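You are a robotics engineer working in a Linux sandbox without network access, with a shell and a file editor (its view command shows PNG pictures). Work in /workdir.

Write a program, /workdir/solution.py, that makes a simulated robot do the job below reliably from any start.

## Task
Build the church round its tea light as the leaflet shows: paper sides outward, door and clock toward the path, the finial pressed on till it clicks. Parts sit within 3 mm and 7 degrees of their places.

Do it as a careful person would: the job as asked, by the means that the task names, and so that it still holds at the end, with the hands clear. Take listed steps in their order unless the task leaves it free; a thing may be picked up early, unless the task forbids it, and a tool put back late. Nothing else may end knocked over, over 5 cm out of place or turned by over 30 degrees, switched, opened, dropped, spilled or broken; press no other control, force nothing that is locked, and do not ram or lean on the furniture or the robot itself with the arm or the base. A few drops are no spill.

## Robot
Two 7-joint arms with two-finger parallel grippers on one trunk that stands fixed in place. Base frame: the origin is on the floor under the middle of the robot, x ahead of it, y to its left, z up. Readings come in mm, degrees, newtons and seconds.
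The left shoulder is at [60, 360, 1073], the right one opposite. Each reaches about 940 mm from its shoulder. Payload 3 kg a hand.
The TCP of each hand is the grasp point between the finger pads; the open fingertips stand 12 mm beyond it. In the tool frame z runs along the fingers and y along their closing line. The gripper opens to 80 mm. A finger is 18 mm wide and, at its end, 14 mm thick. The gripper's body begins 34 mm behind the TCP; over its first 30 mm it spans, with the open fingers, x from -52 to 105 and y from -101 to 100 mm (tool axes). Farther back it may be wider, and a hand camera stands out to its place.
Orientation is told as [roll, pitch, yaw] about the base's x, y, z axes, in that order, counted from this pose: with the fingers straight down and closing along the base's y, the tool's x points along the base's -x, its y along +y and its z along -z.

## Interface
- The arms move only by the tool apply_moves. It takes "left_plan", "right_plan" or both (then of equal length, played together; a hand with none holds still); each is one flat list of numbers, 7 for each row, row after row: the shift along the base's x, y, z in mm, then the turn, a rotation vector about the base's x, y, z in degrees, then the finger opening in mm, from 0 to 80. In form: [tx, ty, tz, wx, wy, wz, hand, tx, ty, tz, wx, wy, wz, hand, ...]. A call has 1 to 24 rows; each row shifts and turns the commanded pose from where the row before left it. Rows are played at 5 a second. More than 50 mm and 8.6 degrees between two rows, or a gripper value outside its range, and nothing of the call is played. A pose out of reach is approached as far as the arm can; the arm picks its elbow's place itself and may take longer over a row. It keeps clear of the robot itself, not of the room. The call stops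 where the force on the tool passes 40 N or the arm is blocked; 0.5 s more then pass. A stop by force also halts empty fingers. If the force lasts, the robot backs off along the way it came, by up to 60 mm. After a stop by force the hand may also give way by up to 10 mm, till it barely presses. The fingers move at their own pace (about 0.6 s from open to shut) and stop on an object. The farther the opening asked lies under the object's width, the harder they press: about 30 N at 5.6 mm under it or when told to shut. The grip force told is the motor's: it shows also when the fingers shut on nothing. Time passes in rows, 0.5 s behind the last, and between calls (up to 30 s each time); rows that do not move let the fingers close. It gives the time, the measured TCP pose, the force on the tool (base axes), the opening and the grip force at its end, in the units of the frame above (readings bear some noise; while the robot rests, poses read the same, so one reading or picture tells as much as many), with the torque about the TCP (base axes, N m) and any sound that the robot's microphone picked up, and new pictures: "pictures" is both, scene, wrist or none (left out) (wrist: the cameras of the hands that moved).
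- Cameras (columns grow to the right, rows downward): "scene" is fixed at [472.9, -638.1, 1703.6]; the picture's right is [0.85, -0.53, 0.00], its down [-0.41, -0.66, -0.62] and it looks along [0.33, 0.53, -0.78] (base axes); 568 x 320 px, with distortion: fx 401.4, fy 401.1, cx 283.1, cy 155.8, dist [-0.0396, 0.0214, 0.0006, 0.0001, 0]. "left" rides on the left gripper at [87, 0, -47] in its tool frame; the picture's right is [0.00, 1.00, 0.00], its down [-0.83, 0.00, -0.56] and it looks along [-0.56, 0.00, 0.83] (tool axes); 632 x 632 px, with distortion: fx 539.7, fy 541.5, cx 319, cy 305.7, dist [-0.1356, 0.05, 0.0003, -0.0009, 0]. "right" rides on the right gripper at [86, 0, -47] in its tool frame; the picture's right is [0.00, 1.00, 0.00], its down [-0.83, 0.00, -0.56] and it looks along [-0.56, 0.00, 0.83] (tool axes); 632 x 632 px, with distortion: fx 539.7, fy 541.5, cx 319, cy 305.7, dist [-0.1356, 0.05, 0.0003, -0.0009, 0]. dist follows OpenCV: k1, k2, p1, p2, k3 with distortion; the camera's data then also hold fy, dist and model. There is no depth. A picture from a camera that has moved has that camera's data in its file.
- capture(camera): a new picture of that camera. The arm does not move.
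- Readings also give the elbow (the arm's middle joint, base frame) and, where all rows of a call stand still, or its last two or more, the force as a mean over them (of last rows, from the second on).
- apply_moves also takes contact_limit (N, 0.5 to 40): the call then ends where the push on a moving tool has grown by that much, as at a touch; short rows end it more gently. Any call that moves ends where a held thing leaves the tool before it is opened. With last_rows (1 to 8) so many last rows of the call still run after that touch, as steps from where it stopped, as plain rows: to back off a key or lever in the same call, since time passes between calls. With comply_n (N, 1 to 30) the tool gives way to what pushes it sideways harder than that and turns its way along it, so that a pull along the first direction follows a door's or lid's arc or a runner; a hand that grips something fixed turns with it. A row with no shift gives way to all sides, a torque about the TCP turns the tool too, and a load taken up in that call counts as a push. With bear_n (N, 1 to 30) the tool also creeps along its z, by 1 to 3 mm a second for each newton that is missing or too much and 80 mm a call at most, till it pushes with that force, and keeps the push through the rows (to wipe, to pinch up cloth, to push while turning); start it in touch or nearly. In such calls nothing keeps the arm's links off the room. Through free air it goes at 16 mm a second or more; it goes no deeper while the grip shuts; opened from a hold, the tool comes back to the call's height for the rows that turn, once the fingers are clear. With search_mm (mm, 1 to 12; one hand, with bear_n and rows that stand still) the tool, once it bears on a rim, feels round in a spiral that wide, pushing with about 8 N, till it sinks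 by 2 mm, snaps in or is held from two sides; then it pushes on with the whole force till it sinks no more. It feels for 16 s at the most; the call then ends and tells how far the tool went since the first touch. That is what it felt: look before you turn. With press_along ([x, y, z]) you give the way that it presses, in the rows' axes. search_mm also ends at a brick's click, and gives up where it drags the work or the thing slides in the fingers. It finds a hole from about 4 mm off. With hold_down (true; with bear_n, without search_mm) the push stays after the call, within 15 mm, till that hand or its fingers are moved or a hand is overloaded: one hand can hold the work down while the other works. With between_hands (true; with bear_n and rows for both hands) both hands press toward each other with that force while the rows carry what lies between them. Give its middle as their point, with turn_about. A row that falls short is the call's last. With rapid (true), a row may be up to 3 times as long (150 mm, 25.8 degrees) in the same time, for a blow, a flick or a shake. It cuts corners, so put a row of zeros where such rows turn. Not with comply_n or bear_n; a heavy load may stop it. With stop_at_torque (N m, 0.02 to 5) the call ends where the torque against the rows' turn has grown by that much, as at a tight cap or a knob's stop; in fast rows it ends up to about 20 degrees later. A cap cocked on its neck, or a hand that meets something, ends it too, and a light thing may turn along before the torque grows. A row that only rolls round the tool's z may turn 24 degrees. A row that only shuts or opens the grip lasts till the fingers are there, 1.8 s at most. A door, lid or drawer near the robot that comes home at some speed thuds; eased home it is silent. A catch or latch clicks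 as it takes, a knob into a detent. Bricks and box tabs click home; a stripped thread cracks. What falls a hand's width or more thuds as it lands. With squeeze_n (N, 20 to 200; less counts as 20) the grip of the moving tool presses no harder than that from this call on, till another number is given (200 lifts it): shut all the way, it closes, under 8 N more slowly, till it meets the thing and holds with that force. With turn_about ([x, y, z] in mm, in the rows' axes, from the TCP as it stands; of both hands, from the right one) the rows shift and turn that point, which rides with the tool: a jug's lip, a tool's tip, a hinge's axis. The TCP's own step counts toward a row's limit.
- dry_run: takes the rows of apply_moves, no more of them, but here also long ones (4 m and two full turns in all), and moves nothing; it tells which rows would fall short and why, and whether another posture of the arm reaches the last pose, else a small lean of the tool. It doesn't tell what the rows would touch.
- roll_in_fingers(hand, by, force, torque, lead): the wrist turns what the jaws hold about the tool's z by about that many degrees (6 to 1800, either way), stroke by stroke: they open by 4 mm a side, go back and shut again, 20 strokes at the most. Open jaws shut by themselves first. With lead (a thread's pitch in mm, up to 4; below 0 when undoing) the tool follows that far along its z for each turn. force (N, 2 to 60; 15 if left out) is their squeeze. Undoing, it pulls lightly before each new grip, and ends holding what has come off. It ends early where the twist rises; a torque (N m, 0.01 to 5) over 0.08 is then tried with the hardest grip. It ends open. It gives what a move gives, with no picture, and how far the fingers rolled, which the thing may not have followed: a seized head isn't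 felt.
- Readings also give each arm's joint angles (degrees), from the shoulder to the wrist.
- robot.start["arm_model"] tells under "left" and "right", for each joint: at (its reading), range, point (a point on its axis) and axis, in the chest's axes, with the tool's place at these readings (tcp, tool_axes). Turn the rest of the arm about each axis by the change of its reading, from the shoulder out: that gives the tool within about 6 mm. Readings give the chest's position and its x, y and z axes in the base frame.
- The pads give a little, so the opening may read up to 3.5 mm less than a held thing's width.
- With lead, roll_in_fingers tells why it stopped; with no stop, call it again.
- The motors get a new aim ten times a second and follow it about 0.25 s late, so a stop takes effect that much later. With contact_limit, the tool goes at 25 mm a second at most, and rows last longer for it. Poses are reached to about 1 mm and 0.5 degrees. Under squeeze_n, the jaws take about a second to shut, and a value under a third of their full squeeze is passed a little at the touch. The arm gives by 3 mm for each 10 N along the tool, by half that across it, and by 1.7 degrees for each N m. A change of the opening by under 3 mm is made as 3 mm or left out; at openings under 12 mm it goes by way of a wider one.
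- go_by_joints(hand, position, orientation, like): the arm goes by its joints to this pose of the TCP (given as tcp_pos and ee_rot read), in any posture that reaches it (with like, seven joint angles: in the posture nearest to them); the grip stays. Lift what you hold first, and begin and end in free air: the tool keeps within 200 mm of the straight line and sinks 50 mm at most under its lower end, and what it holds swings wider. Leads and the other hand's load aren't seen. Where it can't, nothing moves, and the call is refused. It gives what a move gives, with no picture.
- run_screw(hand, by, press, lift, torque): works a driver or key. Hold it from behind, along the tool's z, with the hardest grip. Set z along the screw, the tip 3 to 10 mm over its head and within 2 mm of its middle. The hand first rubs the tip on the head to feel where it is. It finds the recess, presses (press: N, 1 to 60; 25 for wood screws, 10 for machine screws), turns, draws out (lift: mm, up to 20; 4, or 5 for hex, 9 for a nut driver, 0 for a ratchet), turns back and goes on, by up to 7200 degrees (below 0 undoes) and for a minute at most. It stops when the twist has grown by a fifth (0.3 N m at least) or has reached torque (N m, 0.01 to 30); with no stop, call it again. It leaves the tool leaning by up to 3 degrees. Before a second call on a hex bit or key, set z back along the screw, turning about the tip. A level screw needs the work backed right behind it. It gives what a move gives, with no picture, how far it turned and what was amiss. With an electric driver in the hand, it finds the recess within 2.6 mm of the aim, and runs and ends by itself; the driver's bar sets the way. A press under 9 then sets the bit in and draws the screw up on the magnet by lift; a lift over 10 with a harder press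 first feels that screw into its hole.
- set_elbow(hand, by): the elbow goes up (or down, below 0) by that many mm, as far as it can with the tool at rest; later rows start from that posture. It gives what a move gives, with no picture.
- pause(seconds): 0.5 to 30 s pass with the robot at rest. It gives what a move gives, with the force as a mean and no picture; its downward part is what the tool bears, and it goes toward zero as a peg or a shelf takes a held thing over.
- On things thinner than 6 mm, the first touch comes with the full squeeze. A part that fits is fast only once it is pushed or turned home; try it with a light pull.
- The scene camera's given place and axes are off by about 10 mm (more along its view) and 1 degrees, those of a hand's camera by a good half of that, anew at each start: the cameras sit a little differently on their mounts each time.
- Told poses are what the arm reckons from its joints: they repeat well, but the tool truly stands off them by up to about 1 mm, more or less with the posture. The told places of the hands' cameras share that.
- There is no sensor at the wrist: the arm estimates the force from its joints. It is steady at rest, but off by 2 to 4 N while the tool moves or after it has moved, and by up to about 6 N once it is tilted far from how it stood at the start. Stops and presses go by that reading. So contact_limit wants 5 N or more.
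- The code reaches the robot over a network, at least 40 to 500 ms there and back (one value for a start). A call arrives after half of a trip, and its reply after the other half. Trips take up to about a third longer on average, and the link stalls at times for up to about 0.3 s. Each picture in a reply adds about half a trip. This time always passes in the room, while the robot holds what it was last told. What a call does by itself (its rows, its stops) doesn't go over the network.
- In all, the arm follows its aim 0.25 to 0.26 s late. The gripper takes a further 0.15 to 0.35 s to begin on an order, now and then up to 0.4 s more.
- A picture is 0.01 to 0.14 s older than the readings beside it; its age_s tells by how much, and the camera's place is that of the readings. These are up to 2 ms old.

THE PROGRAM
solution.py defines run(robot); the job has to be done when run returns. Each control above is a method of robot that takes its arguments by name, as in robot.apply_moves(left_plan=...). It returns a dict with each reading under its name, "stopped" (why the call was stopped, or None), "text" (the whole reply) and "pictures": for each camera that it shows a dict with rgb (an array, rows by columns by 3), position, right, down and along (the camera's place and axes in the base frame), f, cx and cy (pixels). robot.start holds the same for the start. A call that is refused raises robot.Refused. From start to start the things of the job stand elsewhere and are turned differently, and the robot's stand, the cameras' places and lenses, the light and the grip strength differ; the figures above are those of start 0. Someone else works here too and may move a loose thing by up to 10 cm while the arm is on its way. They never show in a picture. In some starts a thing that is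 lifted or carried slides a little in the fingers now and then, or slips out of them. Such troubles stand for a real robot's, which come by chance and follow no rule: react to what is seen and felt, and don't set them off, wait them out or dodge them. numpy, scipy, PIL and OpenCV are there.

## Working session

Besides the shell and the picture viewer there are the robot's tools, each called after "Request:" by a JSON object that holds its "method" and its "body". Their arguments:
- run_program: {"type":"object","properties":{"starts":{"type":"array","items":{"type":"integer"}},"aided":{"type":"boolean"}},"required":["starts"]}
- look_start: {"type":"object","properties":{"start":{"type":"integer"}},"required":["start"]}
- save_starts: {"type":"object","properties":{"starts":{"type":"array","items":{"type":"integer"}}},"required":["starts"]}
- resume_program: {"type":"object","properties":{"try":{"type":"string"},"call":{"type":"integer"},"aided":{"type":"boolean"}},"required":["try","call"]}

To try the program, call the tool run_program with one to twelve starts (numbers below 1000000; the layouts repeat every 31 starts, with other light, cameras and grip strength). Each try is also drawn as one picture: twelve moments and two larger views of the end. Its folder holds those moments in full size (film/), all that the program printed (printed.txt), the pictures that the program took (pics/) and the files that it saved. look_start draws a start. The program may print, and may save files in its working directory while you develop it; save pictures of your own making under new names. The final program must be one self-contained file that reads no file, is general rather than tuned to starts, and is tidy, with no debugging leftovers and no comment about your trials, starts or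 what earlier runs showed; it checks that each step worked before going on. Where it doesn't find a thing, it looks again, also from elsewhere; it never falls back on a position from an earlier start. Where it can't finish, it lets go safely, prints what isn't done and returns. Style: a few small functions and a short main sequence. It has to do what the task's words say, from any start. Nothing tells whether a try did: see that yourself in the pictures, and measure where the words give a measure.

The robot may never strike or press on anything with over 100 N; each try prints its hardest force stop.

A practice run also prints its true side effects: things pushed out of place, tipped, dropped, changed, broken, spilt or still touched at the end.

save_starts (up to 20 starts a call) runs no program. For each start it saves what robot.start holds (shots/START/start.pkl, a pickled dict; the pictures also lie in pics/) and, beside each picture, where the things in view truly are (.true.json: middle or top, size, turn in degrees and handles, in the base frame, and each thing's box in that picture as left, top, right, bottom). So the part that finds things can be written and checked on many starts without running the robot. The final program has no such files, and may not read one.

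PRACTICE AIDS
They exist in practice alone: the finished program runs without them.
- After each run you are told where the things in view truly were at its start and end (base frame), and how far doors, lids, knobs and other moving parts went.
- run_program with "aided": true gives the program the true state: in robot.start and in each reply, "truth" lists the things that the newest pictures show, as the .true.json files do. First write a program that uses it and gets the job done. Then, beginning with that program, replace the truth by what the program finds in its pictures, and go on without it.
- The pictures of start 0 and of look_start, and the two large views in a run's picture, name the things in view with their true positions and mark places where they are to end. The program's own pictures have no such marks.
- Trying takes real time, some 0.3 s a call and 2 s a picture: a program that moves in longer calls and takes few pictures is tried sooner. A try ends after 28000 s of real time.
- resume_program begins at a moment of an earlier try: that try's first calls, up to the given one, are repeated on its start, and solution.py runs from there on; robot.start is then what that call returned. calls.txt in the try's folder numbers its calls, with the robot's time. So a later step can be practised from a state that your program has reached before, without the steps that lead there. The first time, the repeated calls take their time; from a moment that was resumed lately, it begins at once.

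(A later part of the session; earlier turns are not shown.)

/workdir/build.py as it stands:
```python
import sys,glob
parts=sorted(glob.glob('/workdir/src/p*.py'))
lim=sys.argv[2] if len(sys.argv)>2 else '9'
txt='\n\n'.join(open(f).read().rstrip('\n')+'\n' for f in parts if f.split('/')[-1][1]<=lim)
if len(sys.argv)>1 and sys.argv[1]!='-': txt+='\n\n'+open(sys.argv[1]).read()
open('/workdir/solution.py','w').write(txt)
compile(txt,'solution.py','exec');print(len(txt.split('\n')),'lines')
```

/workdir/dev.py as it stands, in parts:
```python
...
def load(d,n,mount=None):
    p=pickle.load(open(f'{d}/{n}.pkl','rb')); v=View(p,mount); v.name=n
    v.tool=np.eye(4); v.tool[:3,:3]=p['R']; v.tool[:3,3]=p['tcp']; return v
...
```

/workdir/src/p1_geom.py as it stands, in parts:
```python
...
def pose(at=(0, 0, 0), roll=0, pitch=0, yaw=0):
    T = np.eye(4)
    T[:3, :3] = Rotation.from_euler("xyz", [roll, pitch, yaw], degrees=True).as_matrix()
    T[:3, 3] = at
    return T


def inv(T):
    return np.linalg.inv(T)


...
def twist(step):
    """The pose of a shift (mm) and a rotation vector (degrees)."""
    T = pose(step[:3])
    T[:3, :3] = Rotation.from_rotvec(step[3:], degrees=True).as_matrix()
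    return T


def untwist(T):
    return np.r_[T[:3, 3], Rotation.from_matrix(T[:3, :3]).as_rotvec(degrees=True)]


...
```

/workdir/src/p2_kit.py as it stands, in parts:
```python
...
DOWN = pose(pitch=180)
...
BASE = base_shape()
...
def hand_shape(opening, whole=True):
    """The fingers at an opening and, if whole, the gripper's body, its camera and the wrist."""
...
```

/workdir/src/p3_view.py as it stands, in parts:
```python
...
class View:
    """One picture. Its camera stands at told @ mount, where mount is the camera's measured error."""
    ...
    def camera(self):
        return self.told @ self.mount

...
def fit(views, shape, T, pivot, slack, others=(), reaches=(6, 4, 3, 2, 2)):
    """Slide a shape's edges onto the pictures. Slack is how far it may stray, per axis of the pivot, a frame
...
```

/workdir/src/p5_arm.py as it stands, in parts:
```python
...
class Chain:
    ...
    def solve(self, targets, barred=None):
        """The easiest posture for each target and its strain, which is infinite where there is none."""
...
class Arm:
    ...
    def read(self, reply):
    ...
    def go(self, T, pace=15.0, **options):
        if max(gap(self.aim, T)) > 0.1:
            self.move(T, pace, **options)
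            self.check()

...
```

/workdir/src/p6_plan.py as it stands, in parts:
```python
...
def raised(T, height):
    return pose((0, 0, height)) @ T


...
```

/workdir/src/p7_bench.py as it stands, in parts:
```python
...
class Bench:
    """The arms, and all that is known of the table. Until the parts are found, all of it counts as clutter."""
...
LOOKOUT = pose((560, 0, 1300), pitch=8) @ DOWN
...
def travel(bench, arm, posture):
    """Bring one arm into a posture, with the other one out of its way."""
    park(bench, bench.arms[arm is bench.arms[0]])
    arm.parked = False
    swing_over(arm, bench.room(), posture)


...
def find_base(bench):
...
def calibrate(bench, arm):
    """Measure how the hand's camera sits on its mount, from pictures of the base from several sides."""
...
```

View /workdir/my/a.png

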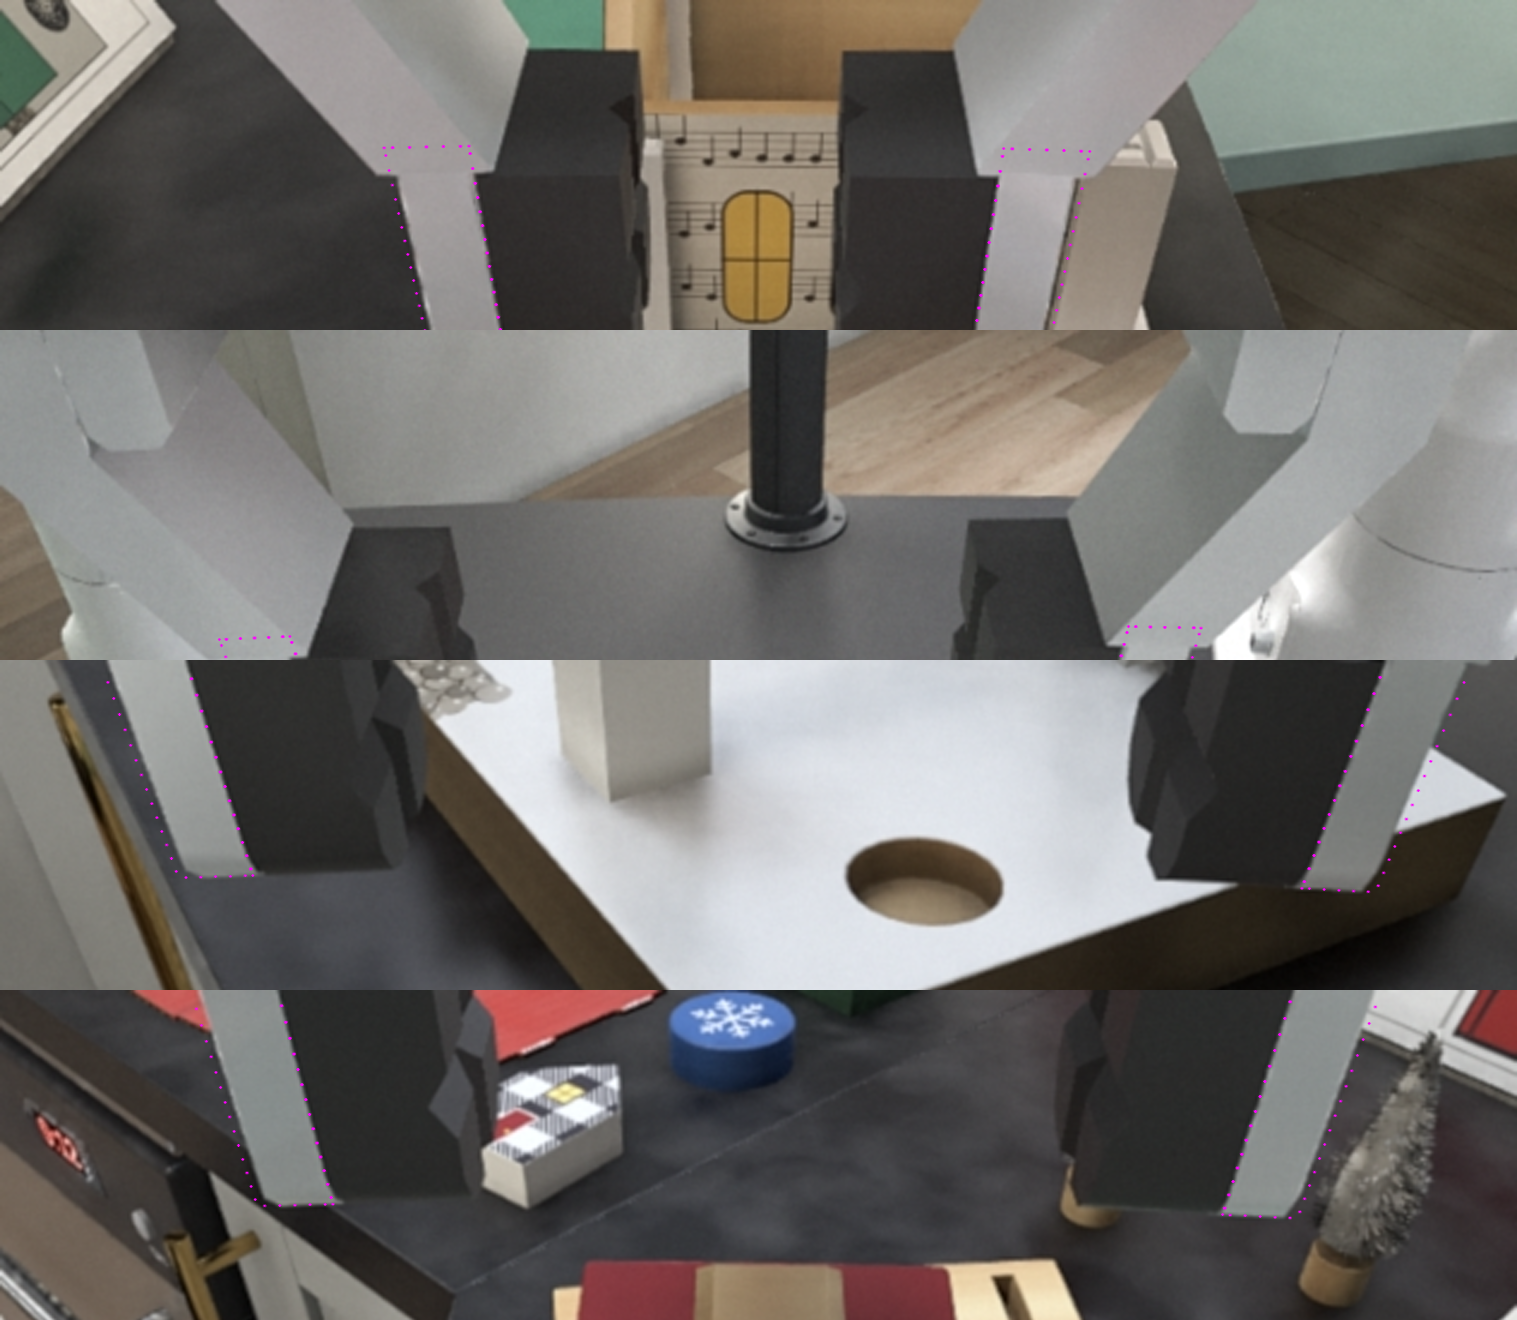

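```bash
cd /workdir && python3 h3.py x=9.7,a=9.0,b=13.8,c=13.8,z0=-6.2,z1=9.3 | tail -19; cat > h4.py <<'EOF'
from dev import *
for f in sorted(glob.glob('runs/018_start6[48]/kept.pkl')):
    cams={}
    for k in pickle.load(open(f,'rb')):
        v=View(k['pic']);cams.setdefault(k['mount'].tobytes(),[]).append(untwist(inv(k['tool'])@v.told)[:3])
    for c in cams.values(): print(np.mean(c,0),np.std(c,0))
EOF
python3 h4.py
```

```text
start62 3 share 0.83 [0.59 0.5  0.47] sd [0.39 0.67 0.34] wide-narrow [-0.14 -0.98  0.7 ]
start62 2 share 0.88 [ 0.74 -0.01 -1.09] sd [0.17 0.21 1.51] wide-narrow 
start64 10 share 0.86 [ 0.09  0.28 -0.7 ] sd [0.31 0.58 0.27] wide-narrow [-0.12  1.13  0.12]
start64 14 share 0.87 [ 0.69  0.25 -0.11] sd [0.45 0.33 0.66] wide-narrow [-0.69  0.22  0.34]
start65 12 share 0.85 [ 0.    0.41 -0.93] sd [0.48 0.33 0.21] wide-narrow [0.27 0.31 0.  ]
start65 9 share 0.88 [ 0.27 -0.05 -0.05] sd [0.38 0.4  0.31] wide-narrow [0.1  0.38 0.89]
start66 3 share 0.87 [ 0.36 -0.09 -0.3 ] sd [0.18 0.57 0.25] wide-narrow [0.18 0.07 0.44]
start66 2 share 0.94 [ 0.7  -0.19 -0.5 ] sd [0.69 0.05 0.14] wide-narrow 
start67 12 share 0.96 [-0.25  0.19  0.25] sd [0.51 0.37 0.3 ] wide-narrow [-0.52 -0.22 -0.28]
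start67 12 share 0.88 [ 0.49 -0.37  0.34] sd [0.46 0.37 0.24] wide-narrow [-0.52  0.11  0.37]
start68 14 share 0.85 [-0.06  0.59 -0.85] sd [0.62 0.35 0.41] wide-narrow [-0.83 -0.45  0.77]
start68 7 share 0.88 [ 0.97 -0.27 -0.77] sd [0.6  0.31 0.26] wide-narrow [-1.29  0.03  0.64]
start69 2 share 0.80 [-0.21 -0.14 -0.65] sd [0.06 0.53 0.02] wide-narrow 
start69 3 share 0.95 [ 0.86 -0.38 -0.79] sd [0.39 0.28 0.37] wide-narrow 
start71 1 share 0.86 [-0.99  0.22  0.  ] sd [0. 0. 0.] wide-narrow 
start72 12 share 0.86 [ 0.19 -0.31 -1.22] sd [0.29 0.43 0.23] wide-narrow [-0.39 -0.34  0.38]
start72 9 share 0.95 [ 0.76 -0.01 -0.64] sd [0.52 0.3  0.59] wide-narrow [-1.33  0.54  1.03]
mean [ 0.31  0.04 -0.44 -0.02 -0.01  0.02] sd [0.49 0.3  0.5  0.04 0.01 0.04]
inner_top [-0.11  0.    0.09]; inner_tip [-0.11 -0.    0.08]; outer_top [-0.21  0.21  0.6 ]; outer_tip [-0.73 -0.29  0.37]; tip [-0.15  0.04  0.29]; top [-1.13 -0.3   0.46]; [ 85.76   0.1  -47.77] [0.39 0.61 0.29]
[ 86.01   0.08 -46.98] [0.38 0.38 0.23]
[ 85.59   0.26 -47.66] [0.52 0.35 0.3 ]
[ 85.62  -0.22 -47.19] [0.3  0.31 0.14]
```

```bash
cd /workdir && cat > x_noise.py <<'EOF'
import sys,traceback,pickle
sys.stdout=open('log.txt','w',buffering=1)
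np.set_printoptions(precision=2,suppress=True,linewidth=200)
def note(*a,**k): pass
keep=held=note
def run(robot):
    bench=Bench(robot)
    for arm in bench.arms: arm.go(raised(arm.tool, LOOKOUT[2, 3] - arm.tool[2, 3]), 30)
    find_base(bench);arm=bench.arms[0];calibrate(bench,arm);bench.clutter=0
    T0=pose((bench.base.T[0,3]-20,bench.base.T[1,3],1070),yaw=20)@DOWN
    travel(bench,arm,arm.chain.solve(T0[None])[0][0]);rng=np.random.default_rng(0);out=[];cmd=np.zeros(3)
    for i in range(24):
        want=rng.uniform(-1,1,3)*([6,6,25] if i<16 else [1,1,2]);d=want-cmd;cmd=want
        r=robot.apply_moves(right_plan=[*(d/8),0,0,0,80]*8);arm.read(r);a=arm.tool.copy()
        r=robot.apply_moves(right_plan=[0,0,0,0,0,0,80]*2,pictures='wrist');arm.read(r)
        v=View(r['pictures']['right'],arm.mount);v.blinds=[(hand_shape(80,False),inv(v.told)@arm.tool)]
        T,s=fit([v],BASE,bench.base.T,pose(BASE.middle),(9,9,9,2,2,2),(),(8,6,4,3,2,2))
        out.append(dict(cmd=cmd,tool=arm.tool,before=a,told=v.told,true=bench.base.T@inv(T)@v.camera@inv(arm.mount),share=s,joints=arm.joints))
    pickle.dump(out,open('noise.pkl','wb'))
EOF
python3 build.py x_noise.py
```

```text
1410 lines
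```

Request:
{"method": "run_program", "body": {"starts": [64], "aided": true}}

```text
start 64: the program ran to its end; ended at 126 s after 67 calls; force stops 0; side effects: none; picture: runs/019_start64/film.png
truly, at the start (base frame, mm): church base middle [652.0, -32.0, 951.0], turned -90.0 degrees; battery tea light middle [707.0, -376.0, 928.0], turned 99.0 degrees; window wall middle [593.0, 177.0, 949.0], turned -93.0 degrees; window wall middle [635.0, 175.0, 949.0], turned -93.0 degrees; red door gable middle [677.0, 173.0, 975.0], turned -93.0 degrees; blue window gable middle [719.0, 171.0, 975.0], turned -93.0 degrees; church roof middle [748.0, -209.0, 955.0], turned -71.0 degrees; clock block middle [559.0, -210.0, 929.0], turned -61.0 degrees; belfry middle [575.0, -285.0, 934.0], turned 117.0 degrees; spire middle [660.0, -320.0, 941.0], turned 104.0 degrees; snowy tree middle [796.0, 113.0, 957.0], turned -48.0 degrees; snowy tree middle [755.0, 278.0, 957.0], turned -147.0 degrees; finial middle [816.0, -359.0, 919.0], turned -12.0 degrees; wall holder middle [656.0, 174.0, 919.0], turned -93.0 degrees; house ornament middle [552.0, 354.0, 919.0], turned -40.0 degrees
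truly, at the end (base frame, mm): church base middle [652.0, -32.0, 951.0], turned -90.0 degrees; battery tea light middle [707.0, -376.0, 928.0], turned 99.0 degrees; window wall middle [593.0, 177.0, 949.0], turned -93.0 degrees; window wall middle [635.0, 175.0, 949.0], turned -93.0 degrees; red door gable middle [677.0, 173.0, 975.0], turned -93.0 degrees; blue window gable middle [719.0, 171.0, 975.0], turned -93.0 degrees; church roof middle [748.0, -209.0, 955.0], turned -71.0 degrees; clock block middle [559.0, -210.0, 929.0], turned -61.0 degrees; belfry middle [575.0, -285.0, 934.0], turned 117.0 degrees; spire middle [660.0, -320.0, 941.0], turned 104.0 degrees; snowy tree middle [796.0, 113.0, 957.0], turned -48.0 degrees; snowy tree middle [755.0, 278.0, 957.0], turned -147.0 degrees; finial middle [816.0, -359.0, 919.0], turned -12.0 degrees; wall holder middle [656.0, 174.0, 919.0], turned -93.0 degrees; red mailer front wall middle [325.0, 558.0, 911.0], turned to 0.0 degrees (shut 90.0, open 0.0); leaflet middle [1027.0, -30.0, 1043.0], turned -82.0 degrees
truly, parts that move: red mailer right inner wall turns from 90 (shut) to 0 (open) degrees: 0 at the start, 0 to 0 on the way, 0 at the end; red mailer front wall turns from 90 (shut) to 0 (open) degrees: 0 at the start, 0 to 0 on the way, 0 at the end; red mailer right front ear turns from 90 (shut) to 0 (open) degrees: -0 at the start, -0 to -0 on the way, -0 at the end
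```

```bash
cd /workdir && cat > h5.py <<'EOF'
from dev import *
o=pickle.load(open(sorted(glob.glob('runs/*/noise.pkl'))[-1],'rb'))
C=twist(np.mean([untwist(inv(k['told'])@k['tool']) for k in o],0)) if 0 else inv(o[0]['told'])@o[0]['tool']
S={'cmd':[k['cmd'] for k in o],'tcp':[k['tool'][:3,3] for k in o],'tcp0':[k['before'][:3,3] for k in o],'cam':[(k['told']@C)[:3,3] for k in o],'campos':[k['told'][:3,3] for k in o],'true':[(k['true']@C)[:3,3] for k in o]}
n=list(S)
for i,a in enumerate(n):
    for b in n[i+1:]:
        d=np.array(S[a])-S[b];print(a,b,d[:16].std(0),d[16:].std(0))
R=lambda key:np.array([untwist(k[key]@inv(o[0][key]))[3:] for k in o])
print('rot',R('tool').std(0),R('told').std(0),R('true').std(0),(R('told')-R('true')).std(0),(R('tool')-R('true')).std(0),np.mean([k['share'] for k in o]))
EOF
python3 h5.py
```

```text
cmd tcp [0.6  0.41 0.45] [0.47 0.39 0.34]
cmd tcp0 [0.62 0.44 0.45] [0.48 0.4  0.34]
cmd cam [0.69 0.41 0.43] [0.46 0.44 0.26]
cmd campos [0.69 0.41 0.43] [0.46 0.43 0.26]
cmd true [0.66 0.41 0.44] [0.44 0.4  0.27]
tcp tcp0 [0.11 0.11 0.19] [0.04 0.07 0.1 ]
tcp cam [0.2  0.12 0.13] [0.18 0.09 0.15]
tcp campos [0.2  0.11 0.13] [0.19 0.1  0.15]
tcp true [0.13 0.09 0.07] [0.14 0.1  0.14]
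tcp0 cam [0.23 0.17 0.23] [0.19 0.1  0.18]
tcp0 campos [0.22 0.17 0.23] [0.19 0.1  0.18]
tcp0 true [0.18 0.15 0.21] [0.14 0.11 0.13]
cam campos [0.01 0.01 0.01] [0.   0.01 0.01]
cam true [0.13 0.07 0.11] [0.12 0.11 0.08]
campos true [0.13 0.07 0.1 ] [0.12 0.11 0.09]
rot [0.   0.   0.02] [0.01 0.01 0.01] [0.01 0.01 0.01] [0.01 0.01 0.01] [0.01 0.01 0.02] 0.9362134165367358
```

```bash
cd /workdir && cat > h4.py <<'EOF'
from dev import *
for f in sorted(glob.glob('runs/018_start6[48]/kept.pkl')):
    cams={}
    for k in pickle.load(open(f,'rb')):
        v=View(k['pic']);cams.setdefault(k['mount'].tobytes(),[]).append((inv(k['tool'])@v.told,k))
    for c in cams.values():
        d=np.array([np.r_[(C[:3,3]-c[0][0][:3,3]),untwist(C@inv(c[0][0]))[3:]] for C,k in c]);print(d.std(0))
    d-=d.mean(0)
    for row,(C,k) in list(zip(d,c))[:16]: print('  ',k['when'],k['name'][:8],row,k['pic'].get('age_s'))
o=pickle.load(open(sorted(glob.glob('runs/*/noise.pkl'))[-1],'rb'))
e=np.array([k['tool'][:3,3]-k['cmd'] for k in o]);e-=e.mean(0);st=np.diff([np.zeros(3)]+[k['cmd'] for k in o],axis=0)
print(np.c_[st,e][4:22])
EOF
python3 h4.py
```

```text
[0.39 0.61 0.29 0.03 0.03 0.04]
[0.38 0.38 0.23 0.03 0.03 0.03]
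   pick first wi [-0.68 -0.33 -0.42 -0.01 -0.01 -0.  ] 0.037
   gripped first wi [-0.77 -0.47 -0.24 -0.02 -0.01  0.02] 0.012
   hover first wi [-0.23 -0.17  0.3   0.   -0.07 -0.  ] 0.027
   hover first wi [-0.05 -0.27  0.18  0.02 -0.06  0.  ] 0.019
   placed first wi [ 0.   -0.67  0.09  0.   -0.01 -0.03] 0.018
   pick second w [ 0.01  0.35 -0.01  0.05  0.02  0.03] 0.033
   gripped second w [0.08 0.15 0.04 0.06 0.01 0.02] 0.034
   hover second w [ 0.05 -0.55  0.13  0.03 -0.01  0.01] 0.021
   placed second w [-0.27 -0.47  0.17 -0.03 -0.02  0.03] 0.018
   pick blue win [-0.9  -0.54 -0.27 -0.04  0.05 -0.02] 0.036
   gripped blue win [-0.88 -0.24  0.23 -0.03  0.05 -0.01] 0.021
   hover blue win [0.41 0.24 0.03 0.02 0.   0.05] 0.021
   placed blue win [ 0.31  0.38  0.13  0.03 -0.02  0.05] 0.025
   pick red door [-0.08  0.28  0.08 -0.02  0.03 -0.01] 0.03
   gripped red door [0.22 0.33 0.03 0.02 0.03 0.01] 0.032
   hover red door [ 0.48  0.67 -0.17  0.01  0.02  0.01] 0.013
[0.52 0.35 0.3  0.05 0.06 0.04]
[0.3  0.31 0.14 0.06 0.04 0.03]
   pick first wi [-0.12  0.69  0.02  0.07 -0.01  0.06] 0.043
   gripped first wi [ 0.04  0.71 -0.23  0.03 -0.03  0.03] 0.049
   hover first wi [-0.31  0.05  0.03 -0.02  0.   -0.01] 0.049
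   placed first wi [-0.53 -0.25 -0.11 -0.02  0.07 -0.  ] 0.044
   pick blue win [-0.14  0.43 -0.01  0.14 -0.07 -0.02] 0.032
   gripped blue win [-0.05  0.23  0.09  0.07 -0.06 -0.01] 0.045
   hover blue win [ 0.61 -0.11 -0.01 -0.04 -0.02 -0.04] 0.028
   placed blue win [ 0.36 -0.11 -0.06 -0.02  0.03  0.06] 0.023
   pick red door [ 0.36 -0.13  0.39  0.03 -0.03  0.02] 0.051
   gripped red door [ 0.38  0.06  0.09  0.01 -0.02  0.05] 0.031
   hover red door [ 0.29 -0.04  0.14  0.04 -0.03 -0.01] 0.053
   placed red door [-0.   -0.29  0.14 -0.02  0.03  0.02] 0.029
   pick first tr [-0.09 -0.11 -0.17 -0.02 -0.01 -0.02] 0.031
   gripped first tr [-0.46 -0.21  0.    0.07  0.04 -0.05] 0.031
   hover first tr [-0.19 -0.31  0.1  -0.1  -0.01 -0.01] 0.034
   hover first tr [-0.08 -0.31 -0.07 -0.1   0.01 -0.01] 0.023
[[ -0.93  -9.39  36.35   1.16   0.37  -0.47]
 [ -8.18   9.96  -9.41   1.54   0.11  -0.06]
 [  1.49  -5.29 -25.66   1.15   0.3   -0.2 ]
 [ -2.11   2.98  30.94   0.96  -0.27   0.15]
 [  5.89  -3.44  17.5    0.86   0.07   0.25]
 [  4.39   3.62 -17.34   0.48   0.65   0.69]
 [ -3.51  -3.56 -25.77   0.59   0.91   0.16]
 [  0.4    1.64   8.76   0.29   1.07   0.  ]
 [ -2.83   4.37  31.19  -0.28   0.6    0.01]
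 [ -1.54  -3.82 -30.61  -0.35   0.11   0.62]
 [  2.84  -2.8    3.49  -0.38  -0.28  -0.07]
 [  3.55  -1.33  11.58  -0.54  -0.05  -0.75]
 [ -5.52   3.94  -5.01  -0.52  -0.69   0.07]
 [  0.31   0.09  -2.91  -0.63   0.02  -0.12]
 [  0.19  -1.45   1.57  -0.53  -0.93  -0.69]
 [  0.92   0.16  -1.59  -1.25  -0.89   0.01]
 [ -0.78  -0.06   0.15  -0.46  -0.82  -0.15]
 [  0.35   0.2    2.32  -1.21  -1.32  -0.57]]
```

```bash
cd /workdir && cat > solution.py <<'EOF'
import numpy as np
def run(robot):
    rng=np.random.default_rng(0);f=open('log.txt','w');np.set_printoptions(precision=2,suppress=True)
    p=np.array(robot.apply_moves(right_plan=[0,0,0,0,0,0,80])['right_tcp_pos'])
    for name,rows,size,opt,tail in (('0 rows',1,0,{},0),('1 row .05',1,.05,{},0),('1 row .4',1,.4,{},0),('1 row 3',1,3,{},0),('1 row 3 tail',1,3,{},3),('3 rows 3',3,3,{},0),('8 rows 1',8,1,{},0),('20 rows 1',20,1,{},0),('1 row 3 cl',1,3,{'contact_limit':8},0)):
        E=[];D=[]
        for i in range(24):
            d=rng.normal(size=3);d*=size/np.linalg.norm(d)
            if i%2: d=-last
            last=d
            r=robot.apply_moves(right_plan=[*map(float,d),0,0,0,80]*rows+[0,0,0,0,0,0,80]*tail,**opt);q=np.array(r['right_tcp_pos']);E.append(q-p-d*rows);D.append(d/(size or 1));p=q
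        E=np.array(E);print(name,E.std(0),'along',(E*D).sum(1).mean().round(2),'lag1',np.mean([np.corrcoef(E[1:,k],E[:-1,k])[0,1] for k in range(3)]).round(2),'cum',E.cumsum(0).std(0),file=f,flush=True)
EOF
```

```text
(no output)
```

Request:
{"method": "run_program", "body": {"starts": [64], "aided": true}}

```text
start 64: the program ran to its end; ended at 344 s after 217 calls; force stops 0; side effects: none; picture: runs/020_start64/film.png
truly, at the start (base frame, mm): church base middle [652.0, -32.0, 951.0], turned -90.0 degrees; battery tea light middle [707.0, -376.0, 928.0], turned 99.0 degrees; window wall middle [593.0, 177.0, 949.0], turned -93.0 degrees; window wall middle [635.0, 175.0, 949.0], turned -93.0 degrees; red door gable middle [677.0, 173.0, 975.0], turned -93.0 degrees; blue window gable middle [719.0, 171.0, 975.0], turned -93.0 degrees; church roof middle [748.0, -209.0, 955.0], turned -71.0 degrees; clock block middle [559.0, -210.0, 929.0], turned -61.0 degrees; belfry middle [575.0, -285.0, 934.0], turned 117.0 degrees; spire middle [660.0, -320.0, 941.0], turned 104.0 degrees; snowy tree middle [796.0, 113.0, 957.0], turned -48.0 degrees; snowy tree middle [755.0, 278.0, 957.0], turned -147.0 degrees; finial middle [816.0, -359.0, 919.0], turned -12.0 degrees; wall holder middle [656.0, 174.0, 919.0], turned -93.0 degrees; house ornament middle [552.0, 354.0, 919.0], turned -40.0 degrees
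truly, at the end (base frame, mm): church base middle [652.0, -32.0, 951.0], turned -90.0 degrees; battery tea light middle [707.0, -376.0, 928.0], turned 99.0 degrees; window wall middle [593.0, 177.0, 949.0], turned -93.0 degrees; window wall middle [635.0, 175.0, 949.0], turned -93.0 degrees; red door gable middle [677.0, 173.0, 975.0], turned -93.0 degrees; blue window gable middle [719.0, 171.0, 975.0], turned -93.0 degrees; church roof middle [748.0, -209.0, 955.0], turned -71.0 degrees; clock block middle [559.0, -210.0, 929.0], turned -61.0 degrees; belfry middle [575.0, -285.0, 934.0], turned 117.0 degrees; spire middle [660.0, -320.0, 941.0], turned 104.0 degrees; snowy tree middle [796.0, 113.0, 957.0], turned -48.0 degrees; snowy tree middle [755.0, 278.0, 957.0], turned -147.0 degrees; finial middle [816.0, -359.0, 919.0], turned -12.0 degrees; wall holder middle [656.0, 174.0, 919.0], turned -93.0 degrees; house ornament middle [552.0, 354.0, 919.0], turned -40.0 degrees
  c /= stddev[:, None]
```

```bash
cd /workdir && cat runs/020_start64/log.txt
```

```text
0 rows [0.   0.04 0.07] along 0.0 lag1 nan cum [0.   0.03 0.05]
1 row .05 [0.03 0.03 0.08] along -0.05 lag1 -0.46 cum [0.02 0.02 0.05]
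1 row .4 [0.2  0.23 0.28] along -0.4 lag1 -0.4 cum [0.14 0.16 0.19]
1 row 3 [0.25 0.27 0.42] along -0.04 lag1 -0.55 cum [0.23 0.2  0.25]
1 row 3 tail [0.44 0.66 0.37] along -0.31 lag1 -0.78 cum [0.25 0.35 0.25]
3 rows 3 [0.42 0.23 0.35] along 0.13 lag1 -0.52 cum [0.26 0.16 0.27]
8 rows 1 [0.45 0.4  0.53] along -0.05 lag1 -0.41 cum [0.35 0.29 0.38]
20 rows 1 [0.82 0.71 0.72] along -0.02 lag1 -0.52 cum [0.56 0.53 0.48]
1 row 3 cl [0.3  0.32 0.4 ] along 0.05 lag1 -0.44 cum [0.19 0.24 0.26]
```

```bash
cd /workdir && ls runs/018_start70/pics | grep png | tail -8 | tr '\n' ' '; python3 - <<'EOF'
import glob,cv2,numpy as np
f=sorted(glob.glob('/workdir/runs/018_start70/pics/*.png'))[-6:]
ims=[cv2.resize(cv2.imread(x),(420,420),interpolation=cv2.INTER_AREA)[::-1,::-1] for x in f]
cv2.imwrite('/workdir/my/a.png',np.vstack([np.hstack(ims[:3]),np.hstack(ims[3:])]))
EOF
```

```text
044_right.png 048_right.png 052_right.png 060_left.png 063_left.png 067_left.png 069_left.png 072_left.png 
```

View /workdir/my/a.png

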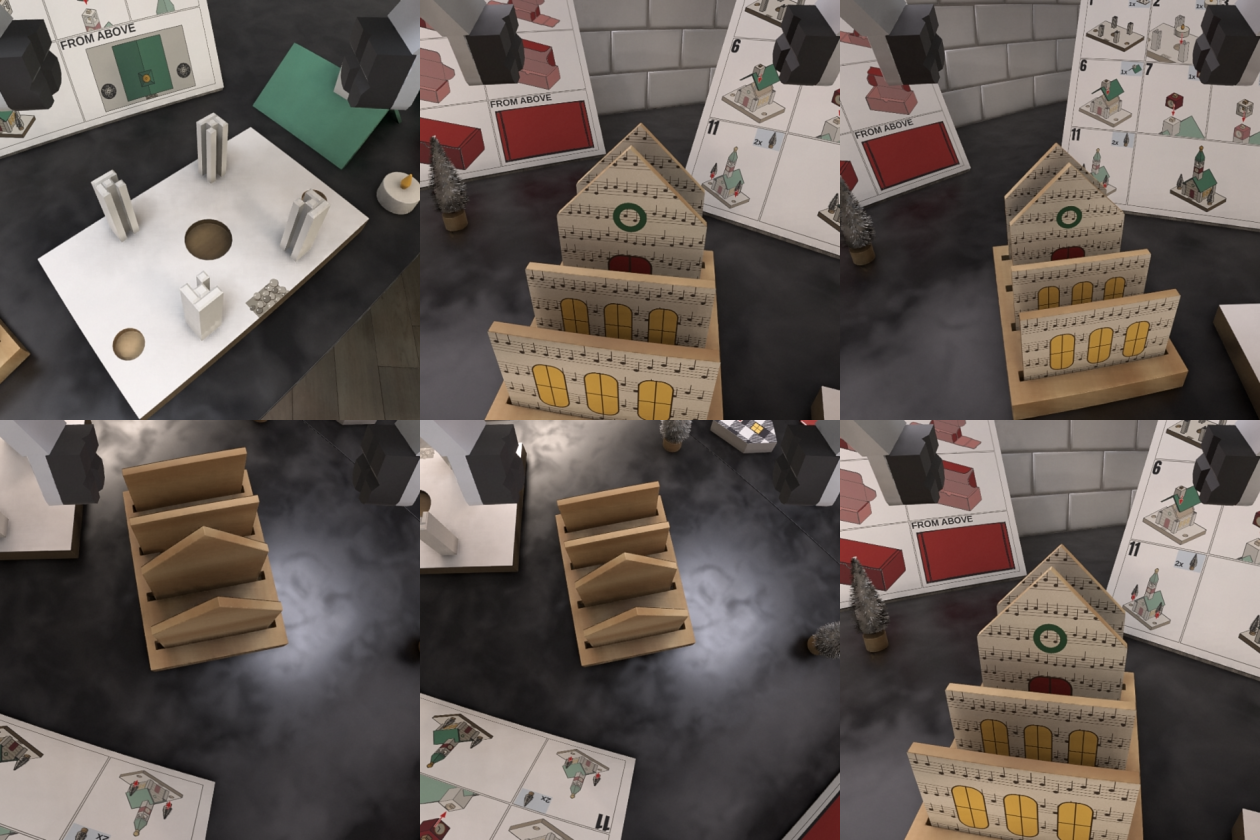

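```bash
cd /workdir && wc -l src/* && cat src/p1_geom.py src/p2_kit.py
```

```text
  180 src/p1_geom.py
   77 src/p2_kit.py
  218 src/p3_view.py
  106 src/p4_find.py
  179 src/p5_arm.py
  115 src/p6_plan.py
  280 src/p7_bench.py
  173 src/p8_carry.py
   44 src/p9_main.py
 1372 total
import collections
import functools

import cv2
import numpy as np
from scipy.ndimage import gaussian_filter1d
from scipy.optimize import least_squares
from scipy.spatial import ConvexHull
from scipy.spatial.transform import Rotation

# ---------------------------------------------------------------- poses (4 x 4, mm)


def pose(at=(0, 0, 0), roll=0, pitch=0, yaw=0):
    T = np.eye(4)
    T[:3, :3] = Rotation.from_euler("xyz", [roll, pitch, yaw], degrees=True).as_matrix()
    T[:3, 3] = at
    return T


def inv(T):
    return np.linalg.inv(T)


def carry(T, points):
    return np.asarray(points, float) @ T[:3, :3].T + T[:3, 3]


def twist(step):
    """The pose of a shift (mm) and a rotation vector (degrees)."""
    T = pose(step[:3])
    T[:3, :3] = Rotation.from_rotvec(step[3:], degrees=True).as_matrix()
    return T


def untwist(T):
    return np.r_[T[:3, 3], Rotation.from_matrix(T[:3, :3]).as_rotvec(degrees=True)]


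def gap(A, B):
    """Distance and angle between two poses."""
    step = untwist(inv(A) @ B)
    return np.linalg.norm(step[:3]), np.linalg.norm(step[3:])


def heading(T):
    return np.degrees(np.arctan2(T[1, 0], T[0, 0]))


def lean(T):
    return np.degrees(np.arccos(np.clip(T[2, 2], -1, 1)))


def unit(v):
    return v / np.maximum(np.linalg.norm(v, axis=-1, keepdims=True), 1e-9)


def first(row):
    return row[0]


# ---------------------------------------------------------------- shapes


class Solid:
    """A convex solid: its planes, and its edges with the normals of the faces that meet there."""

    def __init__(self, points, paint=None):
        hull = ConvexHull(np.asarray(points, float))
        self.paint = paint
        self.corners = hull.points[hull.vertices]
        self.triangles = hull.points[hull.simplices]
        self.normals = hull.equations[:, :3]
        self.planes = np.unique(hull.equations.round(5) + 0.0, axis=0)
        self.middle = (self.corners.min(0) + self.corners.max(0)) / 2
        self.radius = np.linalg.norm(self.corners - self.middle, axis=1).max()
        self.edges = [(*hull.points[np.delete(hull.simplices[i], k)], self.normals[i], self.normals[j])
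                      for i, row in enumerate(hull.neighbors) for k, j in enumerate(row)
                      if i < j and self.normals[i] @ self.normals[j] < 0.99999]

    def distance(self, points):
        return (points @ self.planes[:, :3].T + self.planes[:, 3]).max(1)

    def hides(self, eye, points, margin=-0.15):
        """Which sight lines from the eye to the points pass through the solid."""
        rays = points - eye
        near = np.linalg.norm(np.cross(unit(rays), self.middle - eye), axis=1) < self.radius + abs(margin) * 2
        start = self.planes[:, :3] @ eye + self.planes[:, 3] - margin
        rate = rays[near] @ self.planes[:, :3].T
        cross = -start / np.where(abs(rate) < 1e-9, 1e-9, rate)
        enter = np.where(rate < -1e-9, cross, 0).max(1, initial=0)
        leave = np.where(rate > -1e-9, cross, 1).min(1, initial=1)
        near[near] = enter < leave
        return near


@functools.lru_cache(None)
def skin(solid, step):
    """Points spread over a solid's faces."""
    points = []
    for corners in solid.triangles:
        count = int(np.linalg.norm(corners - np.roll(corners, 1, 0), axis=1).max() / step * 1.5) + 1
        shares = [(i, j, count - i - j) for i in range(count + 1) for j in range(count + 1 - i)]
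        points.append(np.array(shares) @ corners / count)
    points = np.vstack([solid.corners] + points)
    return points[np.unique(np.floor(points / step + 0.5), axis=0, return_index=True)[1]]


def skins(solids, step):
    return np.vstack([skin(solid, step) for solid in solids])


class Shape:
    """Solids and flat outlines, with points spread along all their edges. Marks are solids that repaint the skin."""

    def __init__(self, solids, outlines=(), marks=(), step=2.0):
        self.solids, self.outlines, self.marks, self.step, self.paint = solids, outlines, marks, step, solids[0].paint
        self.corners = np.vstack([s.corners for s in solids])
        self.middle = (self.corners.min(0) + self.corners.max(0)) / 2
        edges = [e for s in solids for e in s.edges]
        edges += [(a, b, n, n) for line, n in outlines for a, b in zip(line, np.roll(line, -1, 0))]
        rows = []
        for a, b, left, right in edges:
            count = max(1, int(np.linalg.norm(b - a) / step))
            rows += [(a + (b - a) * (i + 0.5) / count, unit(b - a), left, right) for i in range(count)]
        self.points, self.along, self.left, self.right = np.array(rows, float).transpose(1, 0, 2)
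        bend = (self.left * self.right).sum(1)
        self.sharp = (bend < 0.85) | (bend > 0.99999)

    def dots(self):
        """Points on the skin, by paint."""
        points = skins(self.solids, 1.5 * self.step)
        paints = np.array([s.paint for s in self.solids for _ in skin(s, 1.5 * self.step)], object)
        for mark in self.marks:
            paints[mark.distance(points) < 0] = mark.paint
        return {paint: points[paints == paint] for paint in dict.fromkeys(paints) if paint}

    def bearing(self, placed):
        """This shape joined with the bare solids of shapes placed in its frame."""
        solids = [Solid(carry(T, solid.corners)) for shape, T in placed for solid in shape.solids]
        return Shape(self.solids + solids, self.outlines, self.marks, self.step) if solids else self

    def hides(self, eye, points, margin=-0.15):
        return np.any([s.hides(eye, points, margin) for s in self.solids], axis=0)

    def distance(self, points):
        return np.min([s.distance(points) for s in self.solids], axis=0)

    def showing(self, eye):
        """Indices of the edge points that an eye, given in the shape's frame, can see."""
        sight = unit(eye - self.points)
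        left, right = (self.left * sight).sum(1), (self.right * sight).sum(1)
        index = np.flatnonzero((left * right < 0) | (self.sharp & (np.minimum(left, right) > 0.1)))
        return index[~self.hides(eye, self.points[index])]


def square(x, y, z, at=(0, 0)):
    return [(at[0] + i * x, at[1] + j * y, z) for i, j in ((-1, -1), (1, -1), (1, 1), (-1, 1))]


def circle(radius, z, at=(0, 0), count=24):
    angles = np.arange(count) * 2 * np.pi / count
    return [(at[0] + radius * np.cos(a), at[1] + radius * np.sin(a), z) for a in angles]


def box(x, y, z, paint=None):
    return Solid([(i, j, k) for i in x for j in y for k in z], paint)


def turned(profile, paint=None):
    return Solid([p for radius, z in profile for p in circle(radius, z)], paint)


def slab(outline, y, paint=None):
    return Solid([(x, j, z) for x, z in outline for j in y], paint)


def dial(radius, z):
    return [(x, z + y) for x, y, _ in circle(radius, 0)]
# ---------------------------------------------------------------- the kit and the hand, in their own frames
# A part's origin is the middle of its underside; its front (paper, clock, path) faces -y.

UP = np.array([0.0, 0.0, 1.0])
DOWN = pose(pitch=180)
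SLOTS = (-63, -21, 21, 63)
STUB = -24.7
PAPER = (-4, -2.9)
GABLE = [(-44, 0), (44, 0), (44, 74), (0, 118), (-44, 74)]


def chamfered(x, y, z, cut, paint):
    x, y = sorted(x), sorted(y)
    top = [(i, j, z[1]) for i in (x[0] + cut, x[1] - cut) for j in (y[0] + cut, y[1] - cut)]
    return Solid([(i, j, k) for i in x for j in y for k in (z[0], z[1] - cut)] + top, paint)


def peg(z, y=0):
    return chamfered((-6, 6), (y - 6, y + 6), (z, z + 8), 1.5, "wood")


def base_shape():
    inner, groove, outer, across = (-9, -3.35), (-3.35, 3.35), (3.35, 9), (-9, 9)
    bars = ((groove, groove), (inner, inner), (outer, (-9, 3.35)), (across, outer))
    posts = [chamfered(i * (48 + np.array(x)), j * (52 + np.array(y)), (20, 82.2), 1.2, "white")
             for i in (-1, 1) for j in (-1, 1) for x, y in bars]
    holes = [circle(19.7, 20, count=40), circle(11.55, 20, (-98, -30)), circle(11.55, 20, (98, -30))]
    return Shape([box((-120, 120), (-75, 75), (0.4, 20), "white")] + posts, [(np.array(h), UP) for h in holes],
                 [Solid([(x, y, z + i) for x, y, z in hole for i in (-1, 1)], "wood") for hole in holes], 4)


def roof_shape():
    halves = [slab([(0, 60), (i * 59.9, 0), (i * 53.7, 0), (0, 53.7)], (-66, 66), "green") for i in (-1, 1)]
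    stub = [slab([(0, 59.9), (i * 17, 43), (i * 17, 83), (0, 83)], (STUB - 17, STUB + 17), "white") for i in (-1, 1)]
    return Shape(halves + stub + [peg(83, STUB)], step=2.5)


def block_shape(height, paint, marks=()):
    return Shape([box((-17, 17), (-17, 17), (0, height), paint), peg(height)], marks=marks, step=1.5)


def wall_shape(outline, marks):
    return Shape([slab(outline, (-3, 3), "wood")], marks=[slab(outline, PAPER, "paper")] + marks)


BASE = base_shape()
ROOF = roof_shape()
HOLDER = Shape([box((-58, 58), (-82.5, 82.5), (0, 18), "wood")], step=3)
WALL = wall_shape([(-48, 0), (48, 0), (48, 66), (-48, 66)], [box((x - 7, x + 7), PAPER, (17, 47), "gold") for x in (-24, 0, 24)])
DOOR_GABLE = wall_shape(GABLE, [box((-13, 13), PAPER, (0, 47), "red")])
BLUE_GABLE = wall_shape(GABLE, [slab(dial(16, 59), PAPER, "blue")])
CLOCK = block_shape(30, "red", [slab(dial(10, 15.5), (-18, -16), "dial")])
BELFRY = block_shape(40, "white")
SPIRE = Shape([Solid(square(17, 17, 0) + square(17, 17, 16.6) + square(5, 5, 55), "green"),
               turned([(2.5, 55), (2.5, 61.5), (1, 63)], "wood")], step=1.5)
FINIAL = Shape([turned([(7, 0), (7, 11)], "gold"),
                turned([(7, 11), (9.5, 14.2), (9.5, 21.7), (2.2, 30)], "gold")], step=1)
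TEA_LIGHT = Shape([turned([(19, 0), (19, 18)], "white"), turned([(2.5, 18), (4.5, 24), (0.7, 36)], "gold")], step=1.5)
TREE = Shape([turned([(12, 16), (17.5, 26), (17, 42), (2, 95)], "bristle"), turned([(10.9, 0), (10.9, 16)], "wood")])
LEAFLET = Shape([Solid([(x, y, z) for x in (-210, 210) for y, z in ((0, 5.5), (150, 265.5), (152, 264), (2, 4))],
                       "white")], step=8)


@functools.lru_cache(None)
def hand_shape(opening, whole=True):
    """The fingers at an opening and, if whole, the gripper's body, its camera and the wrist."""
    solids = []
    for side in (-1, 1):
        def level(half, near, far, z):
            return [(x, side * (opening / 2 + y), z) for x in (-half, half) for y in (near, far)]
        solids += [Solid(level(9, 0, 14, 12) + level(9, 0, 15, -6.5)),
                   Solid(level(10, 6, 16, -6.5) + level(11, 12, 28, -25) + level(11, 12, 28, -34))]
    if whole:
        solids += [Solid(square(20, 101, -34) + square(31, 104, -100) + square(31, 95, -150)),
                   box((-52, -26), (-19, 19), (-84, -44)),
                   slab([(71, -62), (91, -45), (108, -64), (92, -83), (25, -104), (25, -90)], (-18, 18))]
    return Shape(solids, step=5)
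```

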